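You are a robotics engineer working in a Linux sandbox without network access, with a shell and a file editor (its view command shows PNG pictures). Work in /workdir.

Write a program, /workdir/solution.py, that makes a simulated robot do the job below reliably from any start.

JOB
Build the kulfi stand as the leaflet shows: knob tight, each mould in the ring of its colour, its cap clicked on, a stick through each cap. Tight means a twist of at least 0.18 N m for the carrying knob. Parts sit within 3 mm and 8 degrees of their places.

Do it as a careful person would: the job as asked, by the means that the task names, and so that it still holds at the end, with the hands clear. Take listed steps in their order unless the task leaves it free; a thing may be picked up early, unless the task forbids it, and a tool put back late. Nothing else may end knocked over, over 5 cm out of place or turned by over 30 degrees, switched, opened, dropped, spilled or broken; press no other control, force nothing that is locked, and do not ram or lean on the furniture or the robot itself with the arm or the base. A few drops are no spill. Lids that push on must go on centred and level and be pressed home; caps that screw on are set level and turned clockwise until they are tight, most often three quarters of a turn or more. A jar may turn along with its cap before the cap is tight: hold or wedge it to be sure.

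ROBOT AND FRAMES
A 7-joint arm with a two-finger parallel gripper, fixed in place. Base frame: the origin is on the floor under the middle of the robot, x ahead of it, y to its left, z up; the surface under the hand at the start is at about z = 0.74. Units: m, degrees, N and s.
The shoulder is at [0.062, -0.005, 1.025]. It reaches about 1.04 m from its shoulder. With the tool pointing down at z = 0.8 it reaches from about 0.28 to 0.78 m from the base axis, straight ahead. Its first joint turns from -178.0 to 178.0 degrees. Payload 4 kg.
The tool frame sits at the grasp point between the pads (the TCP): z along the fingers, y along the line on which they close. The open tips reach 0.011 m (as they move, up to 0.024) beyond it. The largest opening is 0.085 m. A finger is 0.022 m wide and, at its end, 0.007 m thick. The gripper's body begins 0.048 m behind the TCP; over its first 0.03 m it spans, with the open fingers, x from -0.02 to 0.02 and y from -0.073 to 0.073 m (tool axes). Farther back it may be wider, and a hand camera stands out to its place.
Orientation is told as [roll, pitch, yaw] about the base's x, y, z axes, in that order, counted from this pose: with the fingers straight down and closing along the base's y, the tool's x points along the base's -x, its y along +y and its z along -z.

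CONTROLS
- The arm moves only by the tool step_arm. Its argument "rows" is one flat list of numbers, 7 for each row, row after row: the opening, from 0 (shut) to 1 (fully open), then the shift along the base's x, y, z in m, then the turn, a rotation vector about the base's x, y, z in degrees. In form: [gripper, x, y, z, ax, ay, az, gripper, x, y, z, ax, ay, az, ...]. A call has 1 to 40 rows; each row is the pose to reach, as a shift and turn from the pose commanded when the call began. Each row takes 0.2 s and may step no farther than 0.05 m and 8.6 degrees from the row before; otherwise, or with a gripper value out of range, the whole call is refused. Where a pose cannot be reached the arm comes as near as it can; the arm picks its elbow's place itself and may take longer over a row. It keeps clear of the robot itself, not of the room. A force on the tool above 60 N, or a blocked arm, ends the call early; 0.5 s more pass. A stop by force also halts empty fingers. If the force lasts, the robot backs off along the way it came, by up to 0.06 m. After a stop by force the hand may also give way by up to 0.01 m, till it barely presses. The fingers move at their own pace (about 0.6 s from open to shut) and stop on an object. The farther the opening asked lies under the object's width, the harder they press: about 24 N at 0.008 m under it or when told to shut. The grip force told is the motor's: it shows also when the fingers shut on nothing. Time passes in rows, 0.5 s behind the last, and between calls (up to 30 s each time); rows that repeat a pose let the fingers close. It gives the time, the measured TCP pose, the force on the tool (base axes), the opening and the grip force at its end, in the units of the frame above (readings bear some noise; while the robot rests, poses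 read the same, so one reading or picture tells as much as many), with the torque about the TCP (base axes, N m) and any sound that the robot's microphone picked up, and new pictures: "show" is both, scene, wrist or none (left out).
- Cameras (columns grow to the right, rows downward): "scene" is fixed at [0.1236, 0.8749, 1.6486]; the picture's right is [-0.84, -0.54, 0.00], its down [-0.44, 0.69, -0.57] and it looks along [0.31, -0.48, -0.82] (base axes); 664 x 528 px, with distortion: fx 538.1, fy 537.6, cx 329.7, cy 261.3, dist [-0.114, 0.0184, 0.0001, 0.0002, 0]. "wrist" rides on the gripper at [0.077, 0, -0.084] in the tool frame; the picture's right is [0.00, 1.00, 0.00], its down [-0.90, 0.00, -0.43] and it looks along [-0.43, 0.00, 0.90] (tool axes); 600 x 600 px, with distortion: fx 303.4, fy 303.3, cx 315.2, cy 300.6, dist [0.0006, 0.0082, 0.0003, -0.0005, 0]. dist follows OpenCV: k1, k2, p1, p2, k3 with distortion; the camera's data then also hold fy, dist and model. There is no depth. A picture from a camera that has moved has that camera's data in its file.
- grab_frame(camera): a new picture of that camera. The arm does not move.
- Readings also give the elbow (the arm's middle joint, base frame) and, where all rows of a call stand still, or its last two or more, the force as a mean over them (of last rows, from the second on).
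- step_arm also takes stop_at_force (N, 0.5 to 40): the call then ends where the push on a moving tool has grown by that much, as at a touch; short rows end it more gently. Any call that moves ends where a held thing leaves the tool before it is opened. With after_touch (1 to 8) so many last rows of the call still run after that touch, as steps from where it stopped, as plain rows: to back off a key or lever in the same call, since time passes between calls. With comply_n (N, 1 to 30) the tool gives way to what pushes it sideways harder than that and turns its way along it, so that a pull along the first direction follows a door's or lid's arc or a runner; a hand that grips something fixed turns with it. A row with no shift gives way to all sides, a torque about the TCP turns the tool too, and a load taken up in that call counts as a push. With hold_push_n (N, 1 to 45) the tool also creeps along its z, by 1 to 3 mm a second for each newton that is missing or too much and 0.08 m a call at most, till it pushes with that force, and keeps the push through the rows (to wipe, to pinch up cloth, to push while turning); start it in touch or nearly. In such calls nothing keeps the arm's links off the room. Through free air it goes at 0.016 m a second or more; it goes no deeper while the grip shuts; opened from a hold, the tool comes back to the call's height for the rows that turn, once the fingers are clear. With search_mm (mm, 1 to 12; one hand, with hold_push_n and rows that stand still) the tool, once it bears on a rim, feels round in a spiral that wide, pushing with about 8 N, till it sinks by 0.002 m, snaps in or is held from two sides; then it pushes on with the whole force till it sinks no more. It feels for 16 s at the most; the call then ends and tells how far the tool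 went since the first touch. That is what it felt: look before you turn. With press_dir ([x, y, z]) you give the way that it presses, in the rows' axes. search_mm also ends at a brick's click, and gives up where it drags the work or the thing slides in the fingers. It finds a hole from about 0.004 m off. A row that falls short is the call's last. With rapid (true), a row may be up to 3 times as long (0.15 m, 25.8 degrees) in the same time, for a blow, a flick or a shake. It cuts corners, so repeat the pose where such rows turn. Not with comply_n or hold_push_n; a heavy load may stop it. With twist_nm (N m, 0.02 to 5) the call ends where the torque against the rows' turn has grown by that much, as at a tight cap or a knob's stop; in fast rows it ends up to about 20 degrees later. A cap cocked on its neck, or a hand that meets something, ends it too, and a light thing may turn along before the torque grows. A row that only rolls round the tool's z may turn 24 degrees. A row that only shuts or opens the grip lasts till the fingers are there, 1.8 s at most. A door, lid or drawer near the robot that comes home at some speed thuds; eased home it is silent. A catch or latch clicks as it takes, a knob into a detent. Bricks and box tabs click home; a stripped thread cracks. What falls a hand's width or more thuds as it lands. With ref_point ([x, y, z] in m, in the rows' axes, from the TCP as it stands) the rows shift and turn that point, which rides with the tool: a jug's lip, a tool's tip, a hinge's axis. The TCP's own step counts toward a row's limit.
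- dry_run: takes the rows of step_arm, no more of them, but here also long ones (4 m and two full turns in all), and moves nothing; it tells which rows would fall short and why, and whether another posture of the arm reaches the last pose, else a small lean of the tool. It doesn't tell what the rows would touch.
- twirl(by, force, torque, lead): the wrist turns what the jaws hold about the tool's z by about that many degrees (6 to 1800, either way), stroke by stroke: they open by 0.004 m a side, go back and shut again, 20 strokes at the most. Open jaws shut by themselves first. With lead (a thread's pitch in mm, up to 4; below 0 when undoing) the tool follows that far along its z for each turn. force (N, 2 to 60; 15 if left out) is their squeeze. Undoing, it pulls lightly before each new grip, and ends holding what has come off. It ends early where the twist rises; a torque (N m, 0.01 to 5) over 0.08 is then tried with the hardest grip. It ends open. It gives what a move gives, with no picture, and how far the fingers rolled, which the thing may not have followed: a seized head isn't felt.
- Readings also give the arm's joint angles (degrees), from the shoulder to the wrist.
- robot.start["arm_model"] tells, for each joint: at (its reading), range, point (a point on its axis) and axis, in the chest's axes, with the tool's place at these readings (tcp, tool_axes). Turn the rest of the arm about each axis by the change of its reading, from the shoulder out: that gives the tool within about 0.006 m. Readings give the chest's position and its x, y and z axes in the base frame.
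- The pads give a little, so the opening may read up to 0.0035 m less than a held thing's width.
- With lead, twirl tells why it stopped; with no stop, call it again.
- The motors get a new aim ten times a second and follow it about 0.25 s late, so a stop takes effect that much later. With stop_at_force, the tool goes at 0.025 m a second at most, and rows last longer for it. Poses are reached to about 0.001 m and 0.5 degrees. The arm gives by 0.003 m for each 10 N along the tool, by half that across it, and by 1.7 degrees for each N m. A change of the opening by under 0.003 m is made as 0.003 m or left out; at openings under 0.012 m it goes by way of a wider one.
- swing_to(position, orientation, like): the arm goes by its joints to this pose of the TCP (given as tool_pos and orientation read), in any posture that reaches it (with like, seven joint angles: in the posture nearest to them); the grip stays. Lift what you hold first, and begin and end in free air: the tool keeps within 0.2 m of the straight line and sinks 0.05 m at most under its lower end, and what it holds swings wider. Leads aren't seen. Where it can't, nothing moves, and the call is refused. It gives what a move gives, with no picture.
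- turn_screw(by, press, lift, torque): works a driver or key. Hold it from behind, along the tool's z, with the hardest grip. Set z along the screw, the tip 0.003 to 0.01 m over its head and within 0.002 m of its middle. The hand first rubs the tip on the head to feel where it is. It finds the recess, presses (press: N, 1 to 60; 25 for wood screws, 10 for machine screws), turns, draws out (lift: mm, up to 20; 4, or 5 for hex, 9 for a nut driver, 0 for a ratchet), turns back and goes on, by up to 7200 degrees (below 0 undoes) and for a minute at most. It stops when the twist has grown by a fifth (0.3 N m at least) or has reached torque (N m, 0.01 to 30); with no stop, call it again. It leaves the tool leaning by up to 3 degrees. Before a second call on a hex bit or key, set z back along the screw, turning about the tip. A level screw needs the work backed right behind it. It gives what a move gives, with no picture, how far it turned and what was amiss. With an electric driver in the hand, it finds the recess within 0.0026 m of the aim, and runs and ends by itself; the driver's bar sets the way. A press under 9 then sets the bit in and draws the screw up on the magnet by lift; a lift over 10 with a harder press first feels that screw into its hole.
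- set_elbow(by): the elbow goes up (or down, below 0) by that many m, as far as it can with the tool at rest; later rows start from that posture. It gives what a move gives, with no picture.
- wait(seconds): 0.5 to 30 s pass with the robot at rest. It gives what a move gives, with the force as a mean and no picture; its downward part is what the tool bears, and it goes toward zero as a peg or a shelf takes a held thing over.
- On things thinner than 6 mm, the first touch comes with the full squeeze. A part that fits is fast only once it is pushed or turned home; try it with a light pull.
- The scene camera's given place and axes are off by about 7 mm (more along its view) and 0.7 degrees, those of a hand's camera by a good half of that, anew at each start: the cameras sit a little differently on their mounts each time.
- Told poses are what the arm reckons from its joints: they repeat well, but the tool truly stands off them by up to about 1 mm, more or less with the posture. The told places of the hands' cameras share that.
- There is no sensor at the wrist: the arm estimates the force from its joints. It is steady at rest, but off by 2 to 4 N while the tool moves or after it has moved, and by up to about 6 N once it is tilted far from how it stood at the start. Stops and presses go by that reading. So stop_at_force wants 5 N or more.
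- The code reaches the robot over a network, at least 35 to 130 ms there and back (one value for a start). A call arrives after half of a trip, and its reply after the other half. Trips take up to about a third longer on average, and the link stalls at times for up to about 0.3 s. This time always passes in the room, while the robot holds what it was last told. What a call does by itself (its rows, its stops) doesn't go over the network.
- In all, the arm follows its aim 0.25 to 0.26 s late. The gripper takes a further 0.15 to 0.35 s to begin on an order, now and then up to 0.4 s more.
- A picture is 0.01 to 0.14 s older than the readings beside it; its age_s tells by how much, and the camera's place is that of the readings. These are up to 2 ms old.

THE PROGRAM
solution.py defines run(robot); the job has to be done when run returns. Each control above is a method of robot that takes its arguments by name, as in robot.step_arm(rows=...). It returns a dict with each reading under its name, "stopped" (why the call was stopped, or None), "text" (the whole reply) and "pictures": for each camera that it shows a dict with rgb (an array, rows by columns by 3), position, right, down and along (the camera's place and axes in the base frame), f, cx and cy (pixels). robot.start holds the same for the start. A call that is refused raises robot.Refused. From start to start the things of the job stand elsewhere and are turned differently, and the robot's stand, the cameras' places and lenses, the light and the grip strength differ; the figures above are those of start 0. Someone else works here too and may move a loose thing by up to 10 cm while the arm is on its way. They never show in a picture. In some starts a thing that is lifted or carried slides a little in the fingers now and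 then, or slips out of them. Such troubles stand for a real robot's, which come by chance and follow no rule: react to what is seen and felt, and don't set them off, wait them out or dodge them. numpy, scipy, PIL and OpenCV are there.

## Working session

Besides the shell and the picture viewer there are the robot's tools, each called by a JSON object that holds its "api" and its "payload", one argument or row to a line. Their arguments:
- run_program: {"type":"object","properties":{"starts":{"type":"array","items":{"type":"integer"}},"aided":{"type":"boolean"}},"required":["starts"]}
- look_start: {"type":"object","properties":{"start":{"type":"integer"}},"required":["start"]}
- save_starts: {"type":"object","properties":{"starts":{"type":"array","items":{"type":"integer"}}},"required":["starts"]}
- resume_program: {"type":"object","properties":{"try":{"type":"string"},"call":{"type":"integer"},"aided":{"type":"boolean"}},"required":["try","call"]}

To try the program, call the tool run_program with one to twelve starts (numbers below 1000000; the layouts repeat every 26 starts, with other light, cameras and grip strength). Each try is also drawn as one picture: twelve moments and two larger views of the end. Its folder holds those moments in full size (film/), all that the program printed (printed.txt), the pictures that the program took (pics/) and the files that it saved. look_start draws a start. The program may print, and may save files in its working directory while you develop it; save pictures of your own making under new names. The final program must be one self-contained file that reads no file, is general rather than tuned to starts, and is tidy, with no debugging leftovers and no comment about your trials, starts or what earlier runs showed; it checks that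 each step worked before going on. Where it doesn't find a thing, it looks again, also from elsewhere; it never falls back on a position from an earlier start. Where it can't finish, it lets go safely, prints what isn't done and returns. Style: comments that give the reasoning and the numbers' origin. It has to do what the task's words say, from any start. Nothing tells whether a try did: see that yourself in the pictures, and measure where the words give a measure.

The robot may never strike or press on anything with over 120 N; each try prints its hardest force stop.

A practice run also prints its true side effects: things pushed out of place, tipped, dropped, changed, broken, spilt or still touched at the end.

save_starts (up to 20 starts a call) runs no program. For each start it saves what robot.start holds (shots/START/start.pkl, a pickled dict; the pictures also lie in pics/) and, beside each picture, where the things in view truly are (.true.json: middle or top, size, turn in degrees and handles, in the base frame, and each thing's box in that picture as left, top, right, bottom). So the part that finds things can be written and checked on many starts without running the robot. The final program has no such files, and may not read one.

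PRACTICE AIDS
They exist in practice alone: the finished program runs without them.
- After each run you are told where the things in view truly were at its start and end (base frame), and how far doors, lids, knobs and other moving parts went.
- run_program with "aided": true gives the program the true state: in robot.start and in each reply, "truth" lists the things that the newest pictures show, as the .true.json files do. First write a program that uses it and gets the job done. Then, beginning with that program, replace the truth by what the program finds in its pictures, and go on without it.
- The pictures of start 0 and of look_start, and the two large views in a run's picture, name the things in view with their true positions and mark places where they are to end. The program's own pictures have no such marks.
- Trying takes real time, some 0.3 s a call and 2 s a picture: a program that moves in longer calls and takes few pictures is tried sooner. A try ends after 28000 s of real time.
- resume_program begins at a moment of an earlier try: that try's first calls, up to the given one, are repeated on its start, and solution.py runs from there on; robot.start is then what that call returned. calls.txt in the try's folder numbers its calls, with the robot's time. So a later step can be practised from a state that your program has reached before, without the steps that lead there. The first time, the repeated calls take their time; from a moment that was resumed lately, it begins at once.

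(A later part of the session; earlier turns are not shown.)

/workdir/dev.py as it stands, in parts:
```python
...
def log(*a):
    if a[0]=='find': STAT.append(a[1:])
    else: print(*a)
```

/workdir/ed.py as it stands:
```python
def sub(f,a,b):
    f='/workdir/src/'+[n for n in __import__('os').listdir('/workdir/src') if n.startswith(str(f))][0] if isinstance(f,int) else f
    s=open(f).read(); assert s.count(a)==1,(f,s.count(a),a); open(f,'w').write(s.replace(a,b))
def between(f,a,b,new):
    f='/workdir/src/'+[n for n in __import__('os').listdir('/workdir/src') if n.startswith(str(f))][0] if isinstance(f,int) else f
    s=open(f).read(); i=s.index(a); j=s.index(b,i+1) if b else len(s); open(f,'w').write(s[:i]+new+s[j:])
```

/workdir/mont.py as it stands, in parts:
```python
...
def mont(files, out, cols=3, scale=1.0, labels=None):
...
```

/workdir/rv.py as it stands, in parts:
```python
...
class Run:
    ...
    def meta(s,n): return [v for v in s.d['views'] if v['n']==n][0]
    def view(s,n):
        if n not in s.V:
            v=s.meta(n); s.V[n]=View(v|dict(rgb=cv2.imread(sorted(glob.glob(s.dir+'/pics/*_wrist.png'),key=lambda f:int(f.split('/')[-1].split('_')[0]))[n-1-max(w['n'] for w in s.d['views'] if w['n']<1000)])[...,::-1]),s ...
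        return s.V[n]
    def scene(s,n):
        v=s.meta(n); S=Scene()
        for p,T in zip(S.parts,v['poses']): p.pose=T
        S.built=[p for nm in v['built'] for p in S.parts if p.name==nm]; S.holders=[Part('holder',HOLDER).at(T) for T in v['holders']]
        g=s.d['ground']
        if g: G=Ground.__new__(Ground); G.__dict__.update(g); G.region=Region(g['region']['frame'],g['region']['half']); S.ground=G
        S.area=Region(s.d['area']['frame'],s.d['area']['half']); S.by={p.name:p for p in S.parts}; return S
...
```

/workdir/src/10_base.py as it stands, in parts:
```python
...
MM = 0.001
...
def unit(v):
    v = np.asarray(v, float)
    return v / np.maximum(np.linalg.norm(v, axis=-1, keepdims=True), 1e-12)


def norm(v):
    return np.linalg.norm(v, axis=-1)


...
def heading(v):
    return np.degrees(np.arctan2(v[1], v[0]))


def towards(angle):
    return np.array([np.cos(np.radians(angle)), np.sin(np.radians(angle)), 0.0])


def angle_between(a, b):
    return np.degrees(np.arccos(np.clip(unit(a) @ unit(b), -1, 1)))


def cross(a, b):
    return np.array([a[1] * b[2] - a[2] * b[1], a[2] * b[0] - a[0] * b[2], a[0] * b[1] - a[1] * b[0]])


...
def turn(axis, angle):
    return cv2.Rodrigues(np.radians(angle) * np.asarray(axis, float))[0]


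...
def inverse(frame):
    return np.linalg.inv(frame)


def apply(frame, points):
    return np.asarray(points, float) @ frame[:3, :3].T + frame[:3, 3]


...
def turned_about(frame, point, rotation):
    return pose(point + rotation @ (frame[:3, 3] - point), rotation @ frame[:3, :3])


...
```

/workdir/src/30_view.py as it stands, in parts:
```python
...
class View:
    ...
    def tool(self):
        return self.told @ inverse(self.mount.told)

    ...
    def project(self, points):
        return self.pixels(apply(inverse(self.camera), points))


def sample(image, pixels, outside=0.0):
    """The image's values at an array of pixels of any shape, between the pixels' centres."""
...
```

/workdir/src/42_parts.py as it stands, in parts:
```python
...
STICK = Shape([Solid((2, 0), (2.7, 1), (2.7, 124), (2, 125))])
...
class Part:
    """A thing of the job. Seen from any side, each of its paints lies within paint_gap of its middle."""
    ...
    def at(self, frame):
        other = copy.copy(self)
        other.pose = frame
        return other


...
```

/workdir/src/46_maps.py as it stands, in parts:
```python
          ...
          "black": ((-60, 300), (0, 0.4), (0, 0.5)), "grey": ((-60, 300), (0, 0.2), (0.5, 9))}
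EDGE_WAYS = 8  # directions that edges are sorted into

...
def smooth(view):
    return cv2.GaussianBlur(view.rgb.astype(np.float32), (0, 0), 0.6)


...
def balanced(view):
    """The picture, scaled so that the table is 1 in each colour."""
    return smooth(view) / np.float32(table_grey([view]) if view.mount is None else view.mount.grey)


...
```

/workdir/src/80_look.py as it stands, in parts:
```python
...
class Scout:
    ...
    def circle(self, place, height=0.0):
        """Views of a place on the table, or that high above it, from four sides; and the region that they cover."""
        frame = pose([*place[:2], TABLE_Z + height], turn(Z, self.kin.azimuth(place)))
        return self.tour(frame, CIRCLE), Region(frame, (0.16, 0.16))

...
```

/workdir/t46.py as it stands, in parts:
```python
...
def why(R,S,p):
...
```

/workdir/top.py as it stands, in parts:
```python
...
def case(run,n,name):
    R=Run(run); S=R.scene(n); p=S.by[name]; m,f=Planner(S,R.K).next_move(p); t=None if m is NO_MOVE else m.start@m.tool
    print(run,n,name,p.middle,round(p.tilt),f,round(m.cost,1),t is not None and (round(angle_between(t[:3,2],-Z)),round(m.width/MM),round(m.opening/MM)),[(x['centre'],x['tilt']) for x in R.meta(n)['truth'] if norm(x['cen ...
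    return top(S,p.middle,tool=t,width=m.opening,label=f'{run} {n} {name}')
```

View /workdir/v/a.png

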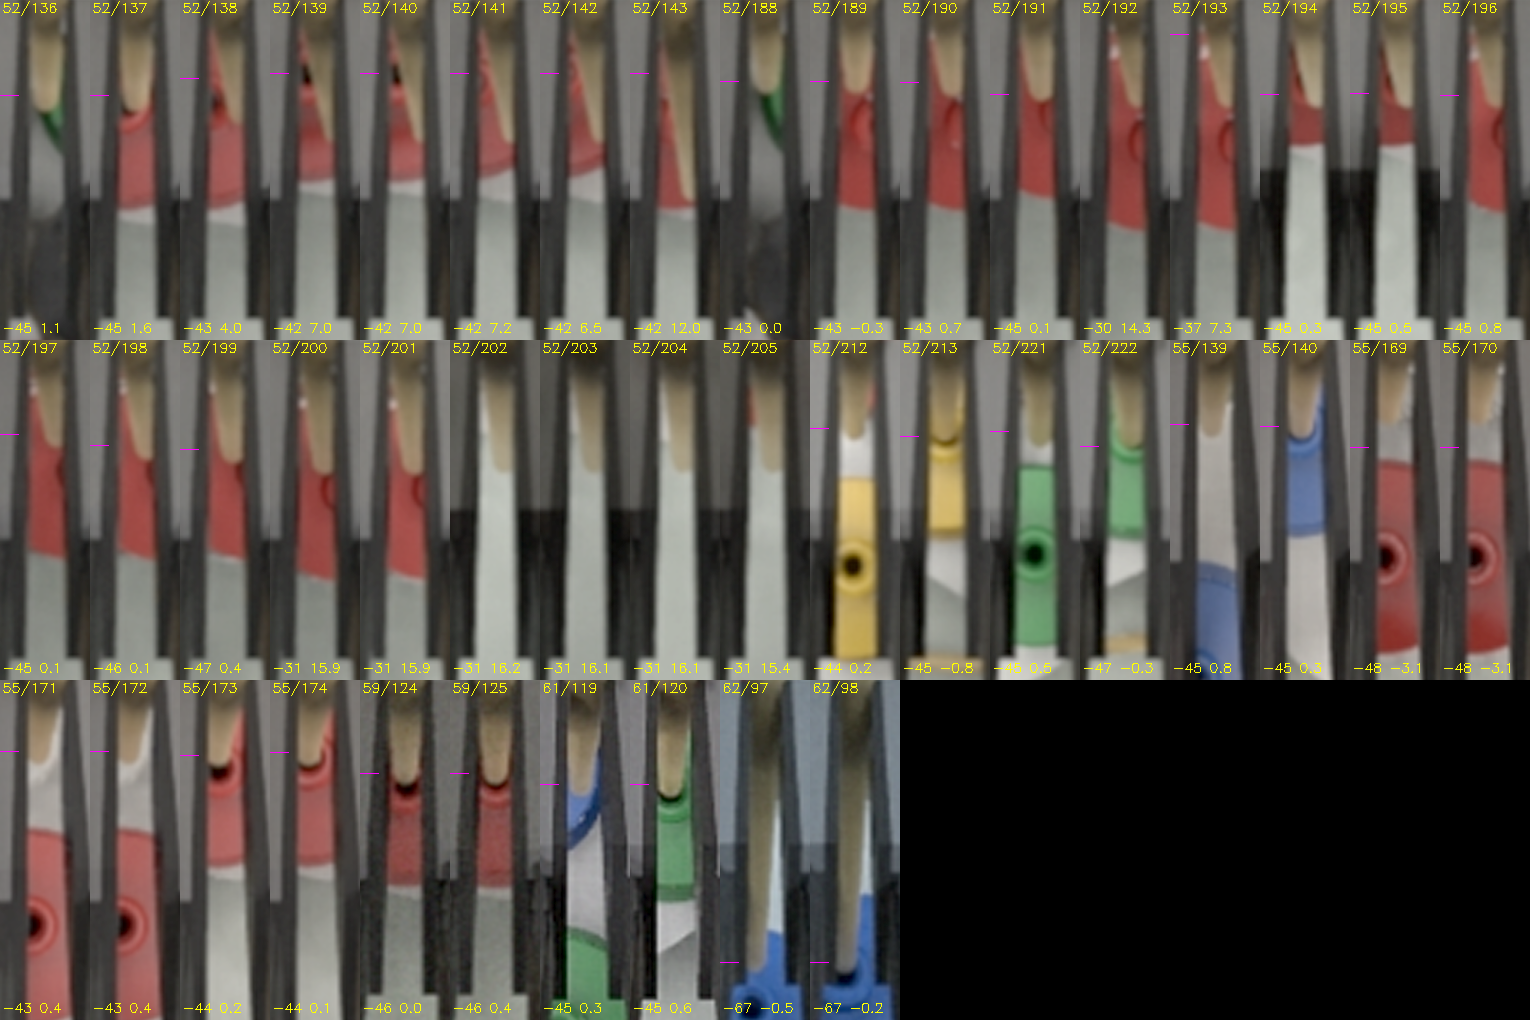

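```bash
cd /workdir; export OMP_NUM_THREADS=1 OPENBLAS_NUM_THREADS=1; cat src/60_ground.py; cat > t52.py <<'E'
from t46 import *
ims=[]
for run,n,name in (('024_start52',1488,'stick for the green cap'),('024_start58',1549,'stick for the blue cap'),('024_start58',1608,'stick for the blue cap'),('024_start59',1614,'stick for the blue cap'),('024_start65',1609,'stick for the green cap'),('024_start55',1170,'knob')):
    ims.append(case(run,n,name)); R=Run(run); S=R.scene(n); why(R,S,S.by[name])
mont(ims,'v/a.png',3)
E
python t52.py
```

```text
# ---------------------------------------------------------------- the table and what else is on it

CELL = 5 * MM


def seen_as(views, points, mask_of, parts=()):
    """For each point, how many views show it within the mask, and how many show it at all."""
    hits, counts = np.zeros(len(points)), np.zeros(len(points))
    for view in views:
        free = blanked(open_sight(view), view, parts)
        cell = cells(view.rgb, view.project(points))
        hits += free[cell] * mask_of(view)[cell]
        counts += free[cell]
    return hits, counts


def wooden(view):
    return paint_gaps(view, "wood") < 0


@cached
def bare(view):
    """Where the table shows. It is some 4 % greener than the leaflet, the steel and the floor."""
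    red, green, blue = np.moveaxis(cv2.GaussianBlur(balanced(view), (0, 0), 2.5), 2, 0)
    mask = (np.abs(green - 0.7 * red - 0.3 * blue) < 0.025 * green) & (np.abs(red - blue) < 0.07 * green)
    return cv2.morphologyEx(np.uint8(mask), cv2.MORPH_OPEN, np.ones((7, 7), np.uint8)) > 0


def patches(mask, least):
    """The cells, as (column, row), of each patch in the mask that is larger than least square metres."""
    labels, count = ndimage.label(ndimage.binary_opening(mask, np.ones((5, 5))))
    found = [np.argwhere(labels.T == label + 1).astype(np.int32) for label in range(count)]
    return [patch for patch in found if len(patch) * CELL ** 2 > least]


def board_cells(views, grid, parts=()):
    """The cells of a level grid that lie on a board: a rectangle of wood within the table's outline."""
    def mostly(mask_of, share):
        hits, counts = seen_as(views, grid.reshape(-1, 3), mask_of, parts)
        return (hits > share * counts).reshape(grid.shape[:2])

    table, boards = patches(mostly(bare, 0.3), 0.05), np.zeros(grid.shape[:2], np.uint8)
    for patch in patches(ndimage.binary_closing(mostly(wooden, 0.45), iterations=2), 0.005) if table else ():
        if cv2.pointPolygonTest(cv2.convexHull(np.vstack(table)), patch.mean(0), True) * CELL > 0.03:
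            cv2.fillConvexPoly(boards, np.round(cv2.boxPoints(cv2.minAreaRect(patch))).astype(np.int32), 1)
    return boards > 0


def work_area(views, kin):
    """The rectangle round the two boards, its x pointing away from the robot; None if no board shows."""
    grid = Region(pose([*kin.shoulder[:2], TABLE_Z]), (1.05, 1.05)).grid(CELL, BOARD_Z)
    boards = grid[board_cells(views, grid) & (norm(grid[..., :2] - kin.shoulder[:2]) > 0.28)]
    if not len(boards):
        return None
    middle, sides, angle = cv2.minAreaRect(boards[:, :2].astype(np.float32))
    away = kin.azimuth(middle) + wrap(angle + 90 * (sides[0] > sides[1]) - kin.azimuth(middle), 180)
    return Region(pose([*middle, TABLE_Z], turn(Z, away)), np.sort(sides) / 2)


class Ground:
    """Heights of all that is not a part of the job: bare table, boards, and clutter such as leaflet and cloth."""

    STEEPEST = 1.45  # the leaflet leans back at 53 degrees

    def __init__(self, views, region, parts):
        self.region = region
        grid = region.grid(CELL, TABLE_Z)
        size = grid.shape[:2]
        table, shown = (count.reshape(size) for count in seen_as(views, grid.reshape(-1, 3), bare, parts))
        boards = board_cells(views, region.grid(CELL, BOARD_Z), parts)
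        self.bare = (table > 0.15 * shown) & ~boards
        self.floor = np.where(ndimage.binary_erosion(boards, iterations=3), BOARD_Z, TABLE_Z)  # where that is certain

        # Clutter rises from its near edge, up to the lowest line of sight that passes over it on to the table.
        clutter = ndimage.binary_opening((shown > 0) & ~self.bare & ~boards & ~self.under(parts), np.ones((5, 5)))
        clutter = ndimage.binary_closing(clutter, np.ones((7, 7))) & (np.cumsum(self.bare, axis=0) > 10)
        row = np.indices(size)[0]
        rise = (self.STEEPEST * CELL * (row - 0.5 - np.maximum.accumulate(row * ~clutter)))[clutter]
        for height in np.arange(0.30, 0.015, -0.01):
            passed, _ = seen_as(views, grid[clutter] + height * Z, bare)
            rise = np.where((passed > 0) | (height == 0.30), np.minimum(rise, height), rise)
        grid[boards, 2] = BOARD_Z
        grid[clutter, 2] += rise
        self.grid, self.boards, self.clutter = grid, grid[boards], grid[clutter]

    def cell(self, point):
        index = np.round((apply(inverse(self.region.frame), point)[..., :2] + self.region.half) / CELL).astype(int)
        return tuple(np.moveaxis(np.clip(index, 0, np.array(self.bare.shape) - 1), -1, 0))

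    def under(self, parts):
        covered = np.zeros_like(self.bare)
        for part in parts:
            covered[self.cell(apply(part.pose, part.shape.surface))] = True
        return covered
024_start52 1488 stick for the green cap [0.611 0.212 0.742] 90 True inf False [([0.611, 0.212, 0.743], 90)]
{(50, 0, 'reach'): 62, (72, 0, 'reach'): 61, (85, 96, 'boards'): 3, (85, 96, 'reach'): 48, (85, 109, 'boards'): 4, (85, 109, 'reach'): 19}
024_start58 1549 stick for the blue cap [0.759 0.304 0.743] 90 True inf False [([0.759, 0.305, 0.743], 90)]
{(50, 0, 'reach'): 46, (72, 0, 'reach'): 46, (85, 96, 'reach'): 40, (85, 109, 'reach'): 20}
024_start58 1608 stick for the blue cap [0.762 0.303 0.743] 90 True inf False [([0.763, 0.304, 0.743], 90)]
{(50, 0, 'reach'): 48, (72, 0, 'reach'): 46, (85, 96, 'reach'): 42, (85, 109, 'reach'): 20}
024_start59 1614 stick for the blue cap [0.671 0.22  0.743] 90 True inf False [([0.671, 0.22, 0.743], 90)]
{(50, 0, 'reach'): 66, (72, 0, 'reach'): 65, (85, 96, 'boards'): 1, (85, 96, 'holder plate boards'): 1, (85, 96, 'reach'): 54, (85, 109, 'boards'): 2, (85, 109, 'reach'): 21}
024_start65 1609 stick for the green cap [0.709 0.13  0.743] 90 True inf False [([0.708, 0.128, 0.743], 90)]
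{(50, 0, 'reach'): 62, (72, 0, 'holder plate'): 6, (72, 0, 'reach'): 61, (85, 96, 'holder plate boards'): 6, (85, 96, 'reach'): 48, (85, 109, 'holder plate'): 1, (85, 109, 'holder plate boards'): 4, (85, 109, 'reach'): 20}
024_start55 1170 knob [ 0.213 -0.606  0.755] 68 True inf False [([0.213, -0.605, 0.755], 67)]
{(17, -40, 'holder plate'): 4, (17, -40, 'reach'): 219}
```

View /workdir/v/a.png

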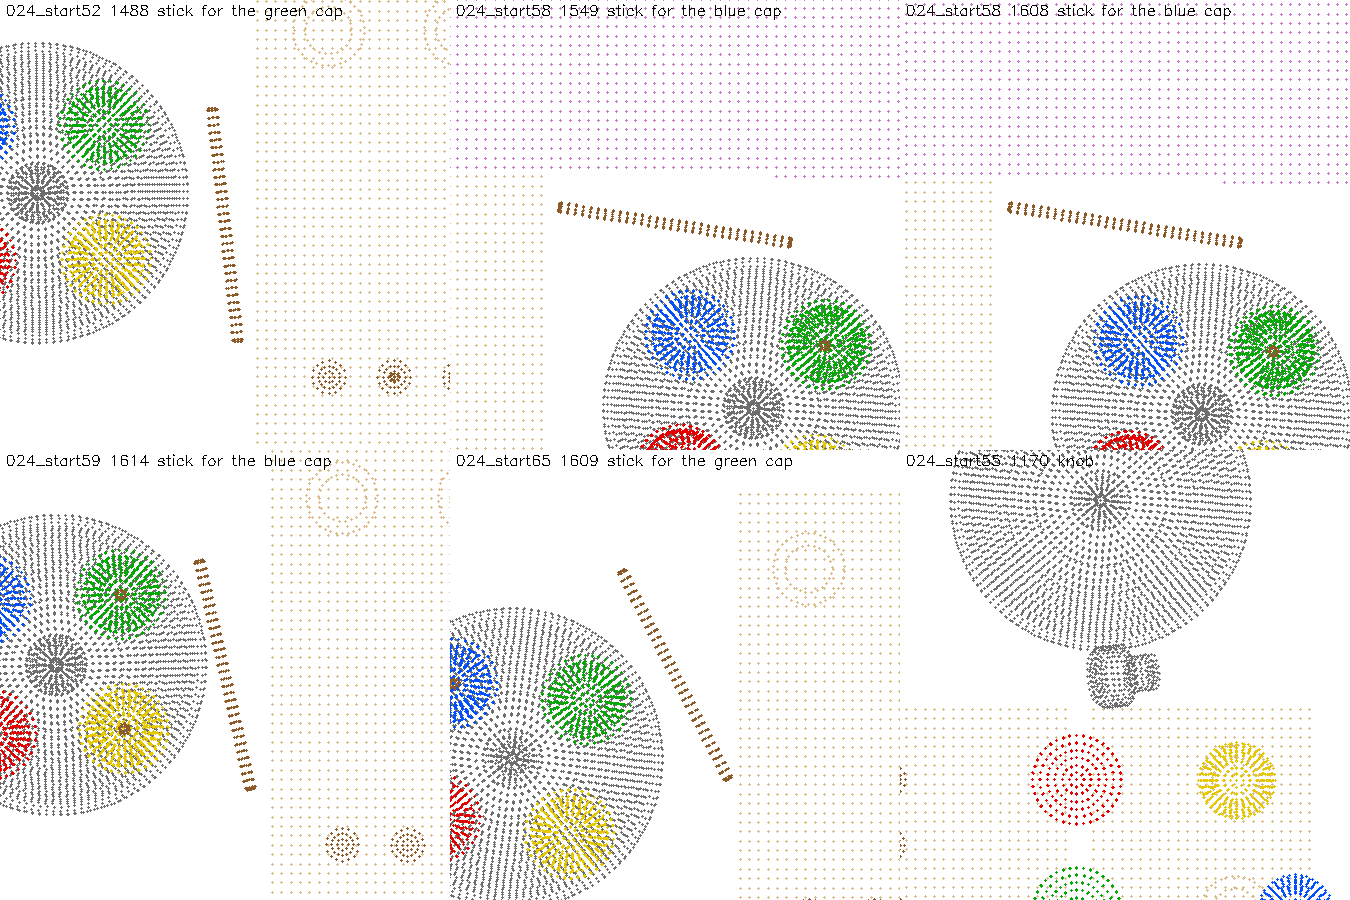

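```bash
cd /workdir; export OMP_NUM_THREADS=1 OPENBLAS_NUM_THREADS=1; mkdir -p bak/c9 && cp src/*.py bak/c9/; cat ed.py dev.py; cat >> src/50_fit.py <<'E'


def stick_in_gap(stick, view):
    """The pose of a stick that points away from the camera, so that its tip shows only in the gap between the pads.

    It was taken off the table by the pads' corners, which let it swing both ways. Its tip is a round edge, with an
    even colour all the way up to it.
    """
    hinge, tip, pivot = view.tool[:3, 1], apply(stick.pose, 1 * MM * Z), apply(stick.pose, 110 * MM * Z)
    end_on = angle_between(tip - pivot, pivot - view.eye)
    hinge = hinge * np.sign(cross(hinge, tip - pivot) @ (view.eye - tip))
    side = unit(cross(hinge, tip - pivot))
    swings = np.array(list(itertools.product(np.arange(max(4 - end_on, -15), 15, 0.2), np.arange(-2.4, 2.5, 0.15))))
    tips = pivot + Rotation.from_rotvec(swings @ [hinge, side], degrees=True).apply(tip - pivot)
    ends, root = view.project(tips), view.project(pivot)
    line = sample(smooth(view), root + np.linspace(0, 1, 100)[:, None, None] * (ends - root))
    uneven = np.maximum(norm(np.diff(line, axis=0)) - 0.06 * norm(ends - root), 0)[30:].sum(0)
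    radius, outwards = STICK.radius * view.focal[0] / norm(tip - view.eye), heading(ends[-1] - root)
    rim = [norm(sample(smooth(view), ends + (radius + 1) * way) - sample(smooth(view), ends + (radius - 1) * way))
           for way in (towards(outwards + angle)[:2] for angle in range(-80, 81, 20))]
    best = np.argmax(np.log(np.add(rim, 3)).mean(0) - 0.03 * uneven - np.abs(swings) @ [0.01, 0.03])
    return turned_about(stick.pose, pivot, turn(swings[best] @ [hinge, side], 1))
E
cat > t51.py <<'E'
from rv import *
ims=[]
for run in sorted(glob.glob(f'runs/{sys.argv[1]}_start*')):
    R=Run(run[5:]); H0=None; last=-9
    for kind,n,name,T in R.d['snaps']:
        if kind=='held' and 'stick' in name:
            v=R.view(n)
            if n>last+1: H0=R.meta(n)['held'][1]
            last=n; H=H0; sl=np.degrees(np.arctan2(-H[0,2],-H[2,2]))
            if -75<sl<-25:
                T=stick_in_gap(Part('s',STICK).at(v.tool@H0),v); H=inverse(v.tool)@T
                t=min([t for t in R.meta(n)['truth'] if 'stick' in t['name']],key=lambda t:norm(t['centre']-apply(T,STICK.middle)))
                e=(apply(inverse(v.tool),t['centre'])-apply(H,STICK.middle)); e=e@cross(Y,H[:3,2])/MM
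                c=v.project(apply(v.tool,[0,0,.018])); k=3
                M=np.array([[k,0,45-k*c[0]],[0,k,70-k*c[1]]]); im=cv2.warpAffine(v.rgb[...,::-1].copy(),M,(90,340),flags=cv2.INTER_CUBIC)
                im=(255*(im/255.)**.7).astype(np.uint8)
                for a in range(0,360,30):
                    q=v.project(apply(T,.0027*towards(a)+.001*Z))*k+M[:,2]; cv2.circle(im,(int(q[0]*16),int(q[1]*16)),10,(255,0,255),-1,cv2.LINE_AA,4)
                cv2.putText(im,f'{run[-2:]}/{n}',(2,12),0,.45,(0,255,255),1); cv2.putText(im,f'{sl:.0f} {e:.1f}',(2,332),0,.45,(0,255,255),1); ims.append(im)
print(len(ims))
ims+= [0*ims[0]]*(-len(ims)%17)
cv2.imwrite('v/a.png',np.vstack([np.hstack(ims[i:i+17]) for i in range(0,len(ims),17)]))
E
python t51.py 024
```

```text
def sub(f,a,b):
    f='/workdir/src/'+[n for n in __import__('os').listdir('/workdir/src') if n.startswith(str(f))][0] if isinstance(f,int) else f
    s=open(f).read(); assert s.count(a)==1,(f,s.count(a),a); open(f,'w').write(s.replace(a,b))
def between(f,a,b,new):
    f='/workdir/src/'+[n for n in __import__('os').listdir('/workdir/src') if n.startswith(str(f))][0] if isinstance(f,int) else f
    s=open(f).read(); i=s.index(a); j=s.index(b,i+1) if b else len(s); open(f,'w').write(s[:i]+new+s[j:])
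import glob,pickle,time,sys
for _f in sorted(glob.glob('/workdir/src/*.py')): exec(compile(open(_f).read(),_f,'exec'))
from mont import mont
np.set_printoptions(precision=3,suppress=True,linewidth=200)
def load(run):
    d=pickle.load(open(f'/workdir/runs/{run}/data.pkl','rb')); m=Mount(); V=[]
    for s in d['shots']:
        v=View(s,m,s['width']); m.note(s['tool'],v.told); v.tag=s['tag']; v.s=s; V.append(v)
    return d,m,V
RUNS=['007_start18','007_start19']+['008_start%d'%i for i in (0,3,4,5,8,11,14,16,20,22,23,25)]
STAT=[]
NAMES={'kulfi stand':'stand','carrying knob':'knob','bamboo stick':'stick 1'}
def myname(n): return NAMES.get(n,n.replace('mould cap','cap'))
def log(*a):
    if a[0]=='find': STAT.append(a[1:])
    else: print(*a)
44
```

View /workdir/v/a.png

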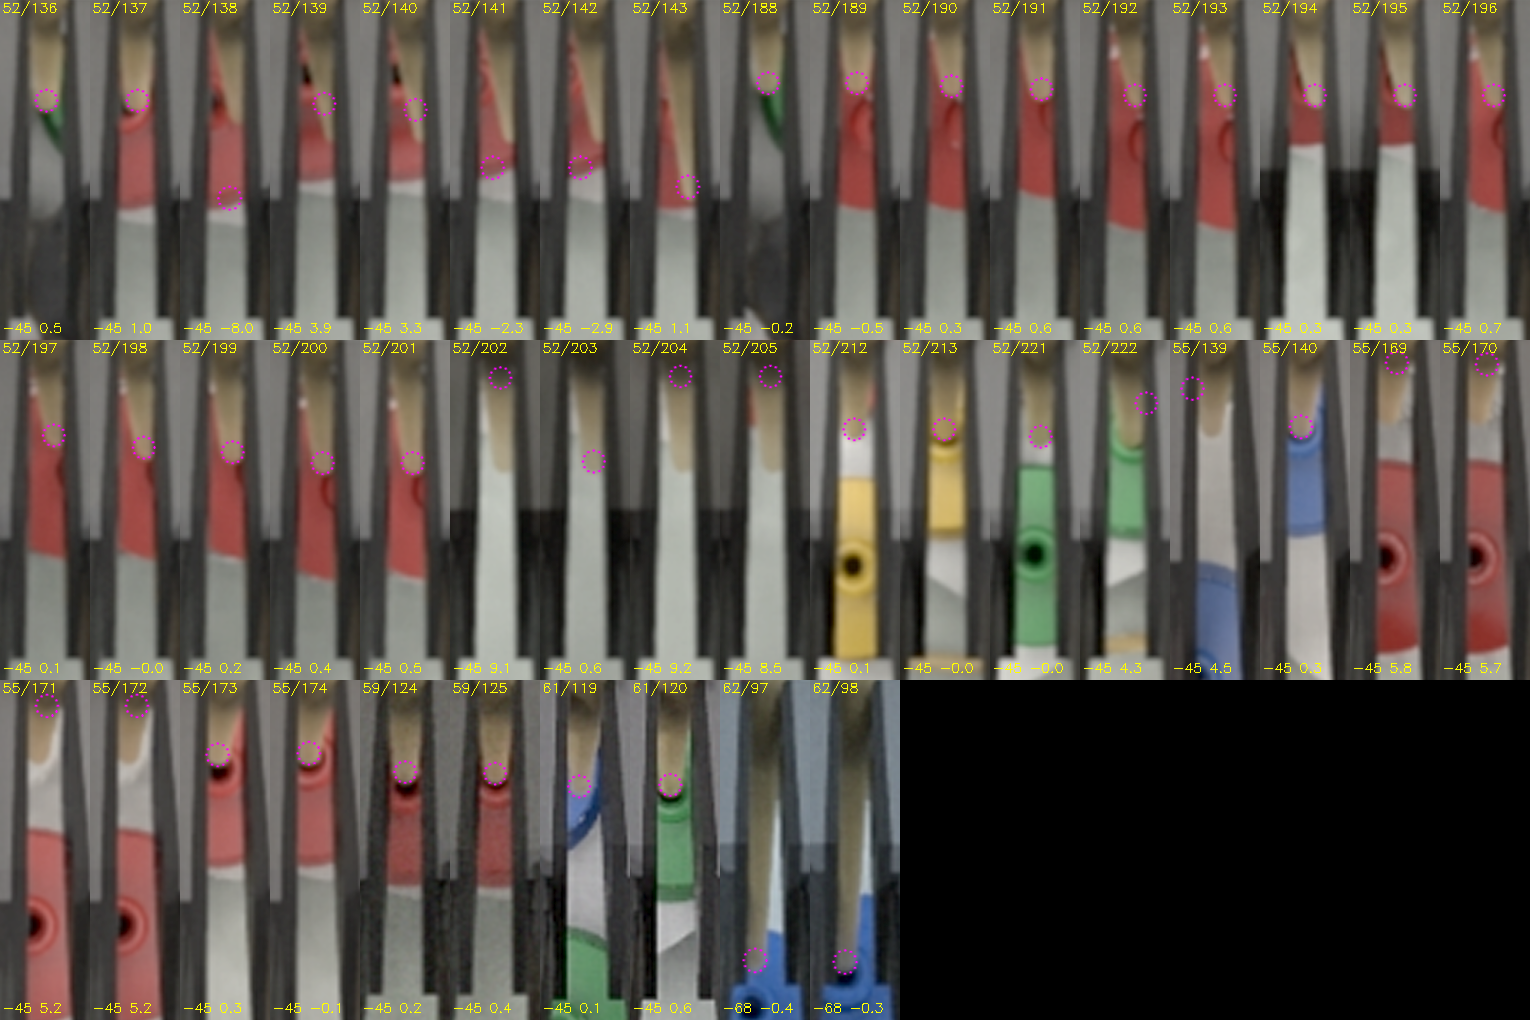

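```bash
cd /workdir; export OMP_NUM_THREADS=1 OPENBLAS_NUM_THREADS=1; python - <<'E'
from ed import *
between(50,"    ends, root = view.project(tips)",None,'''    ends, root = view.project(tips), view.project(pivot)
    colours = sample(balanced(view), root + np.linspace(0, 1, 100)[:, None, None] * (ends - root))
    likeness = (np.exp(-(norm(unit(colours) - unit(BAMBOO)) / 0.1) ** 2) - 0.5).mean(0) * norm(ends - root)
    radius, outwards = STICK.radius * view.focal[0] / norm(tip - view.eye), heading(ends.mean(0) - root)
    rim = [norm(sample(smooth(view), ends + (radius + 1) * way) - sample(smooth(view), ends + (radius - 1) * way))
           for way in (towards(outwards + angle)[:2] for angle in range(-80, 81, 20))]
    best = np.argmax(np.log(np.add(rim, 3)).mean(0) + 0.25 * likeness - np.abs(swings) @ [0.01, 0.03])
    return turned_about(stick.pose, pivot, turn(swings[best] @ [hinge, side], 1))
''')
E
cat > t53.py <<'E'
from rv import *
for run,n in ((52,136),(52,190),(52,203),(52,213),(52,222),(55,139),(55,171),(59,124),(61,120),(62,97)):
    R=Run(f'024_start{run}'); v=R.view(n); c=v.project(apply(v.tool,[0,0,.018]))
    print(run,n,[unit(sample(balanced(v),np.array([c+[0,d]])))[0].round(2) for d in (-12,-6,0,18,40)])
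E
python t53.py | sed 's/array//g'
```

```text
52 136 [([0.7 , 0.58, 0.41]), ([0.7 , 0.58, 0.41]), ([0.7 , 0.57, 0.42]), ([0.5 , 0.7 , 0.51]), ([0.59, 0.56, 0.58])]
52 190 [([0.7 , 0.57, 0.42]), ([0.71, 0.57, 0.42]), ([0.71, 0.55, 0.43]), ([0.95, 0.23, 0.2 ]), ([0.92, 0.28, 0.27])]
52 203 [([0.67, 0.58, 0.46]), ([0.69, 0.58, 0.44]), ([0.69, 0.58, 0.44]), ([0.62, 0.58, 0.53]), ([0.58, 0.57, 0.58])]
52 213 [([0.71, 0.57, 0.41]), ([0.72, 0.57, 0.4 ]), ([0.72, 0.58, 0.38]), ([0.76, 0.59, 0.28]), ([0.76, 0.59, 0.27])]
52 222 [([0.7 , 0.58, 0.41]), ([0.7 , 0.58, 0.42]), ([0.69, 0.59, 0.42]), ([0.44, 0.75, 0.49]), ([0.46, 0.73, 0.5 ])]
55 139 [([0.7 , 0.57, 0.42]), ([0.7 , 0.57, 0.43]), ([0.68, 0.56, 0.47]), ([0.59, 0.56, 0.58]), ([0.59, 0.56, 0.58])]
55 171 [([0.7 , 0.57, 0.44]), ([0.7 , 0.56, 0.44]), ([0.68, 0.56, 0.47]), ([0.59, 0.56, 0.58]), ([0.84, 0.38, 0.4 ])]
59 124 [([0.7 , 0.57, 0.43]), ([0.71, 0.57, 0.41]), ([0.7 , 0.56, 0.44]), ([0.89, 0.32, 0.32]), ([0.88, 0.34, 0.33])]
61 120 [([0.72, 0.57, 0.41]), ([0.71, 0.58, 0.4 ]), ([0.7 , 0.58, 0.41]), ([0.38, 0.82, 0.43]), ([0.45, 0.74, 0.5 ])]
62 97 [([0.73, 0.57, 0.37]), ([0.72, 0.57, 0.38]), ([0.72, 0.57, 0.39]), ([0.72, 0.57, 0.39]), ([0.7 , 0.57, 0.43])]
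```

```bash
cd /workdir; export OMP_NUM_THREADS=1 OPENBLAS_NUM_THREADS=1; python - <<'E'
from ed import *
sub(46,'EDGE_WAYS = 8','BAMBOO = (0.705, 0.572, 0.418)  # the shares of red, green and blue in a stick, in light and shade alike\nEDGE_WAYS = 8')
sub(50,'unit(BAMBOO)','BAMBOO')
sub(50,'''Its tip is a round edge, with an
    even colour all the way up to it.''','''Its tip is a round edge, with
    bamboo all the way up to it.''')
E
python t51.py 024
```

```text
44
```

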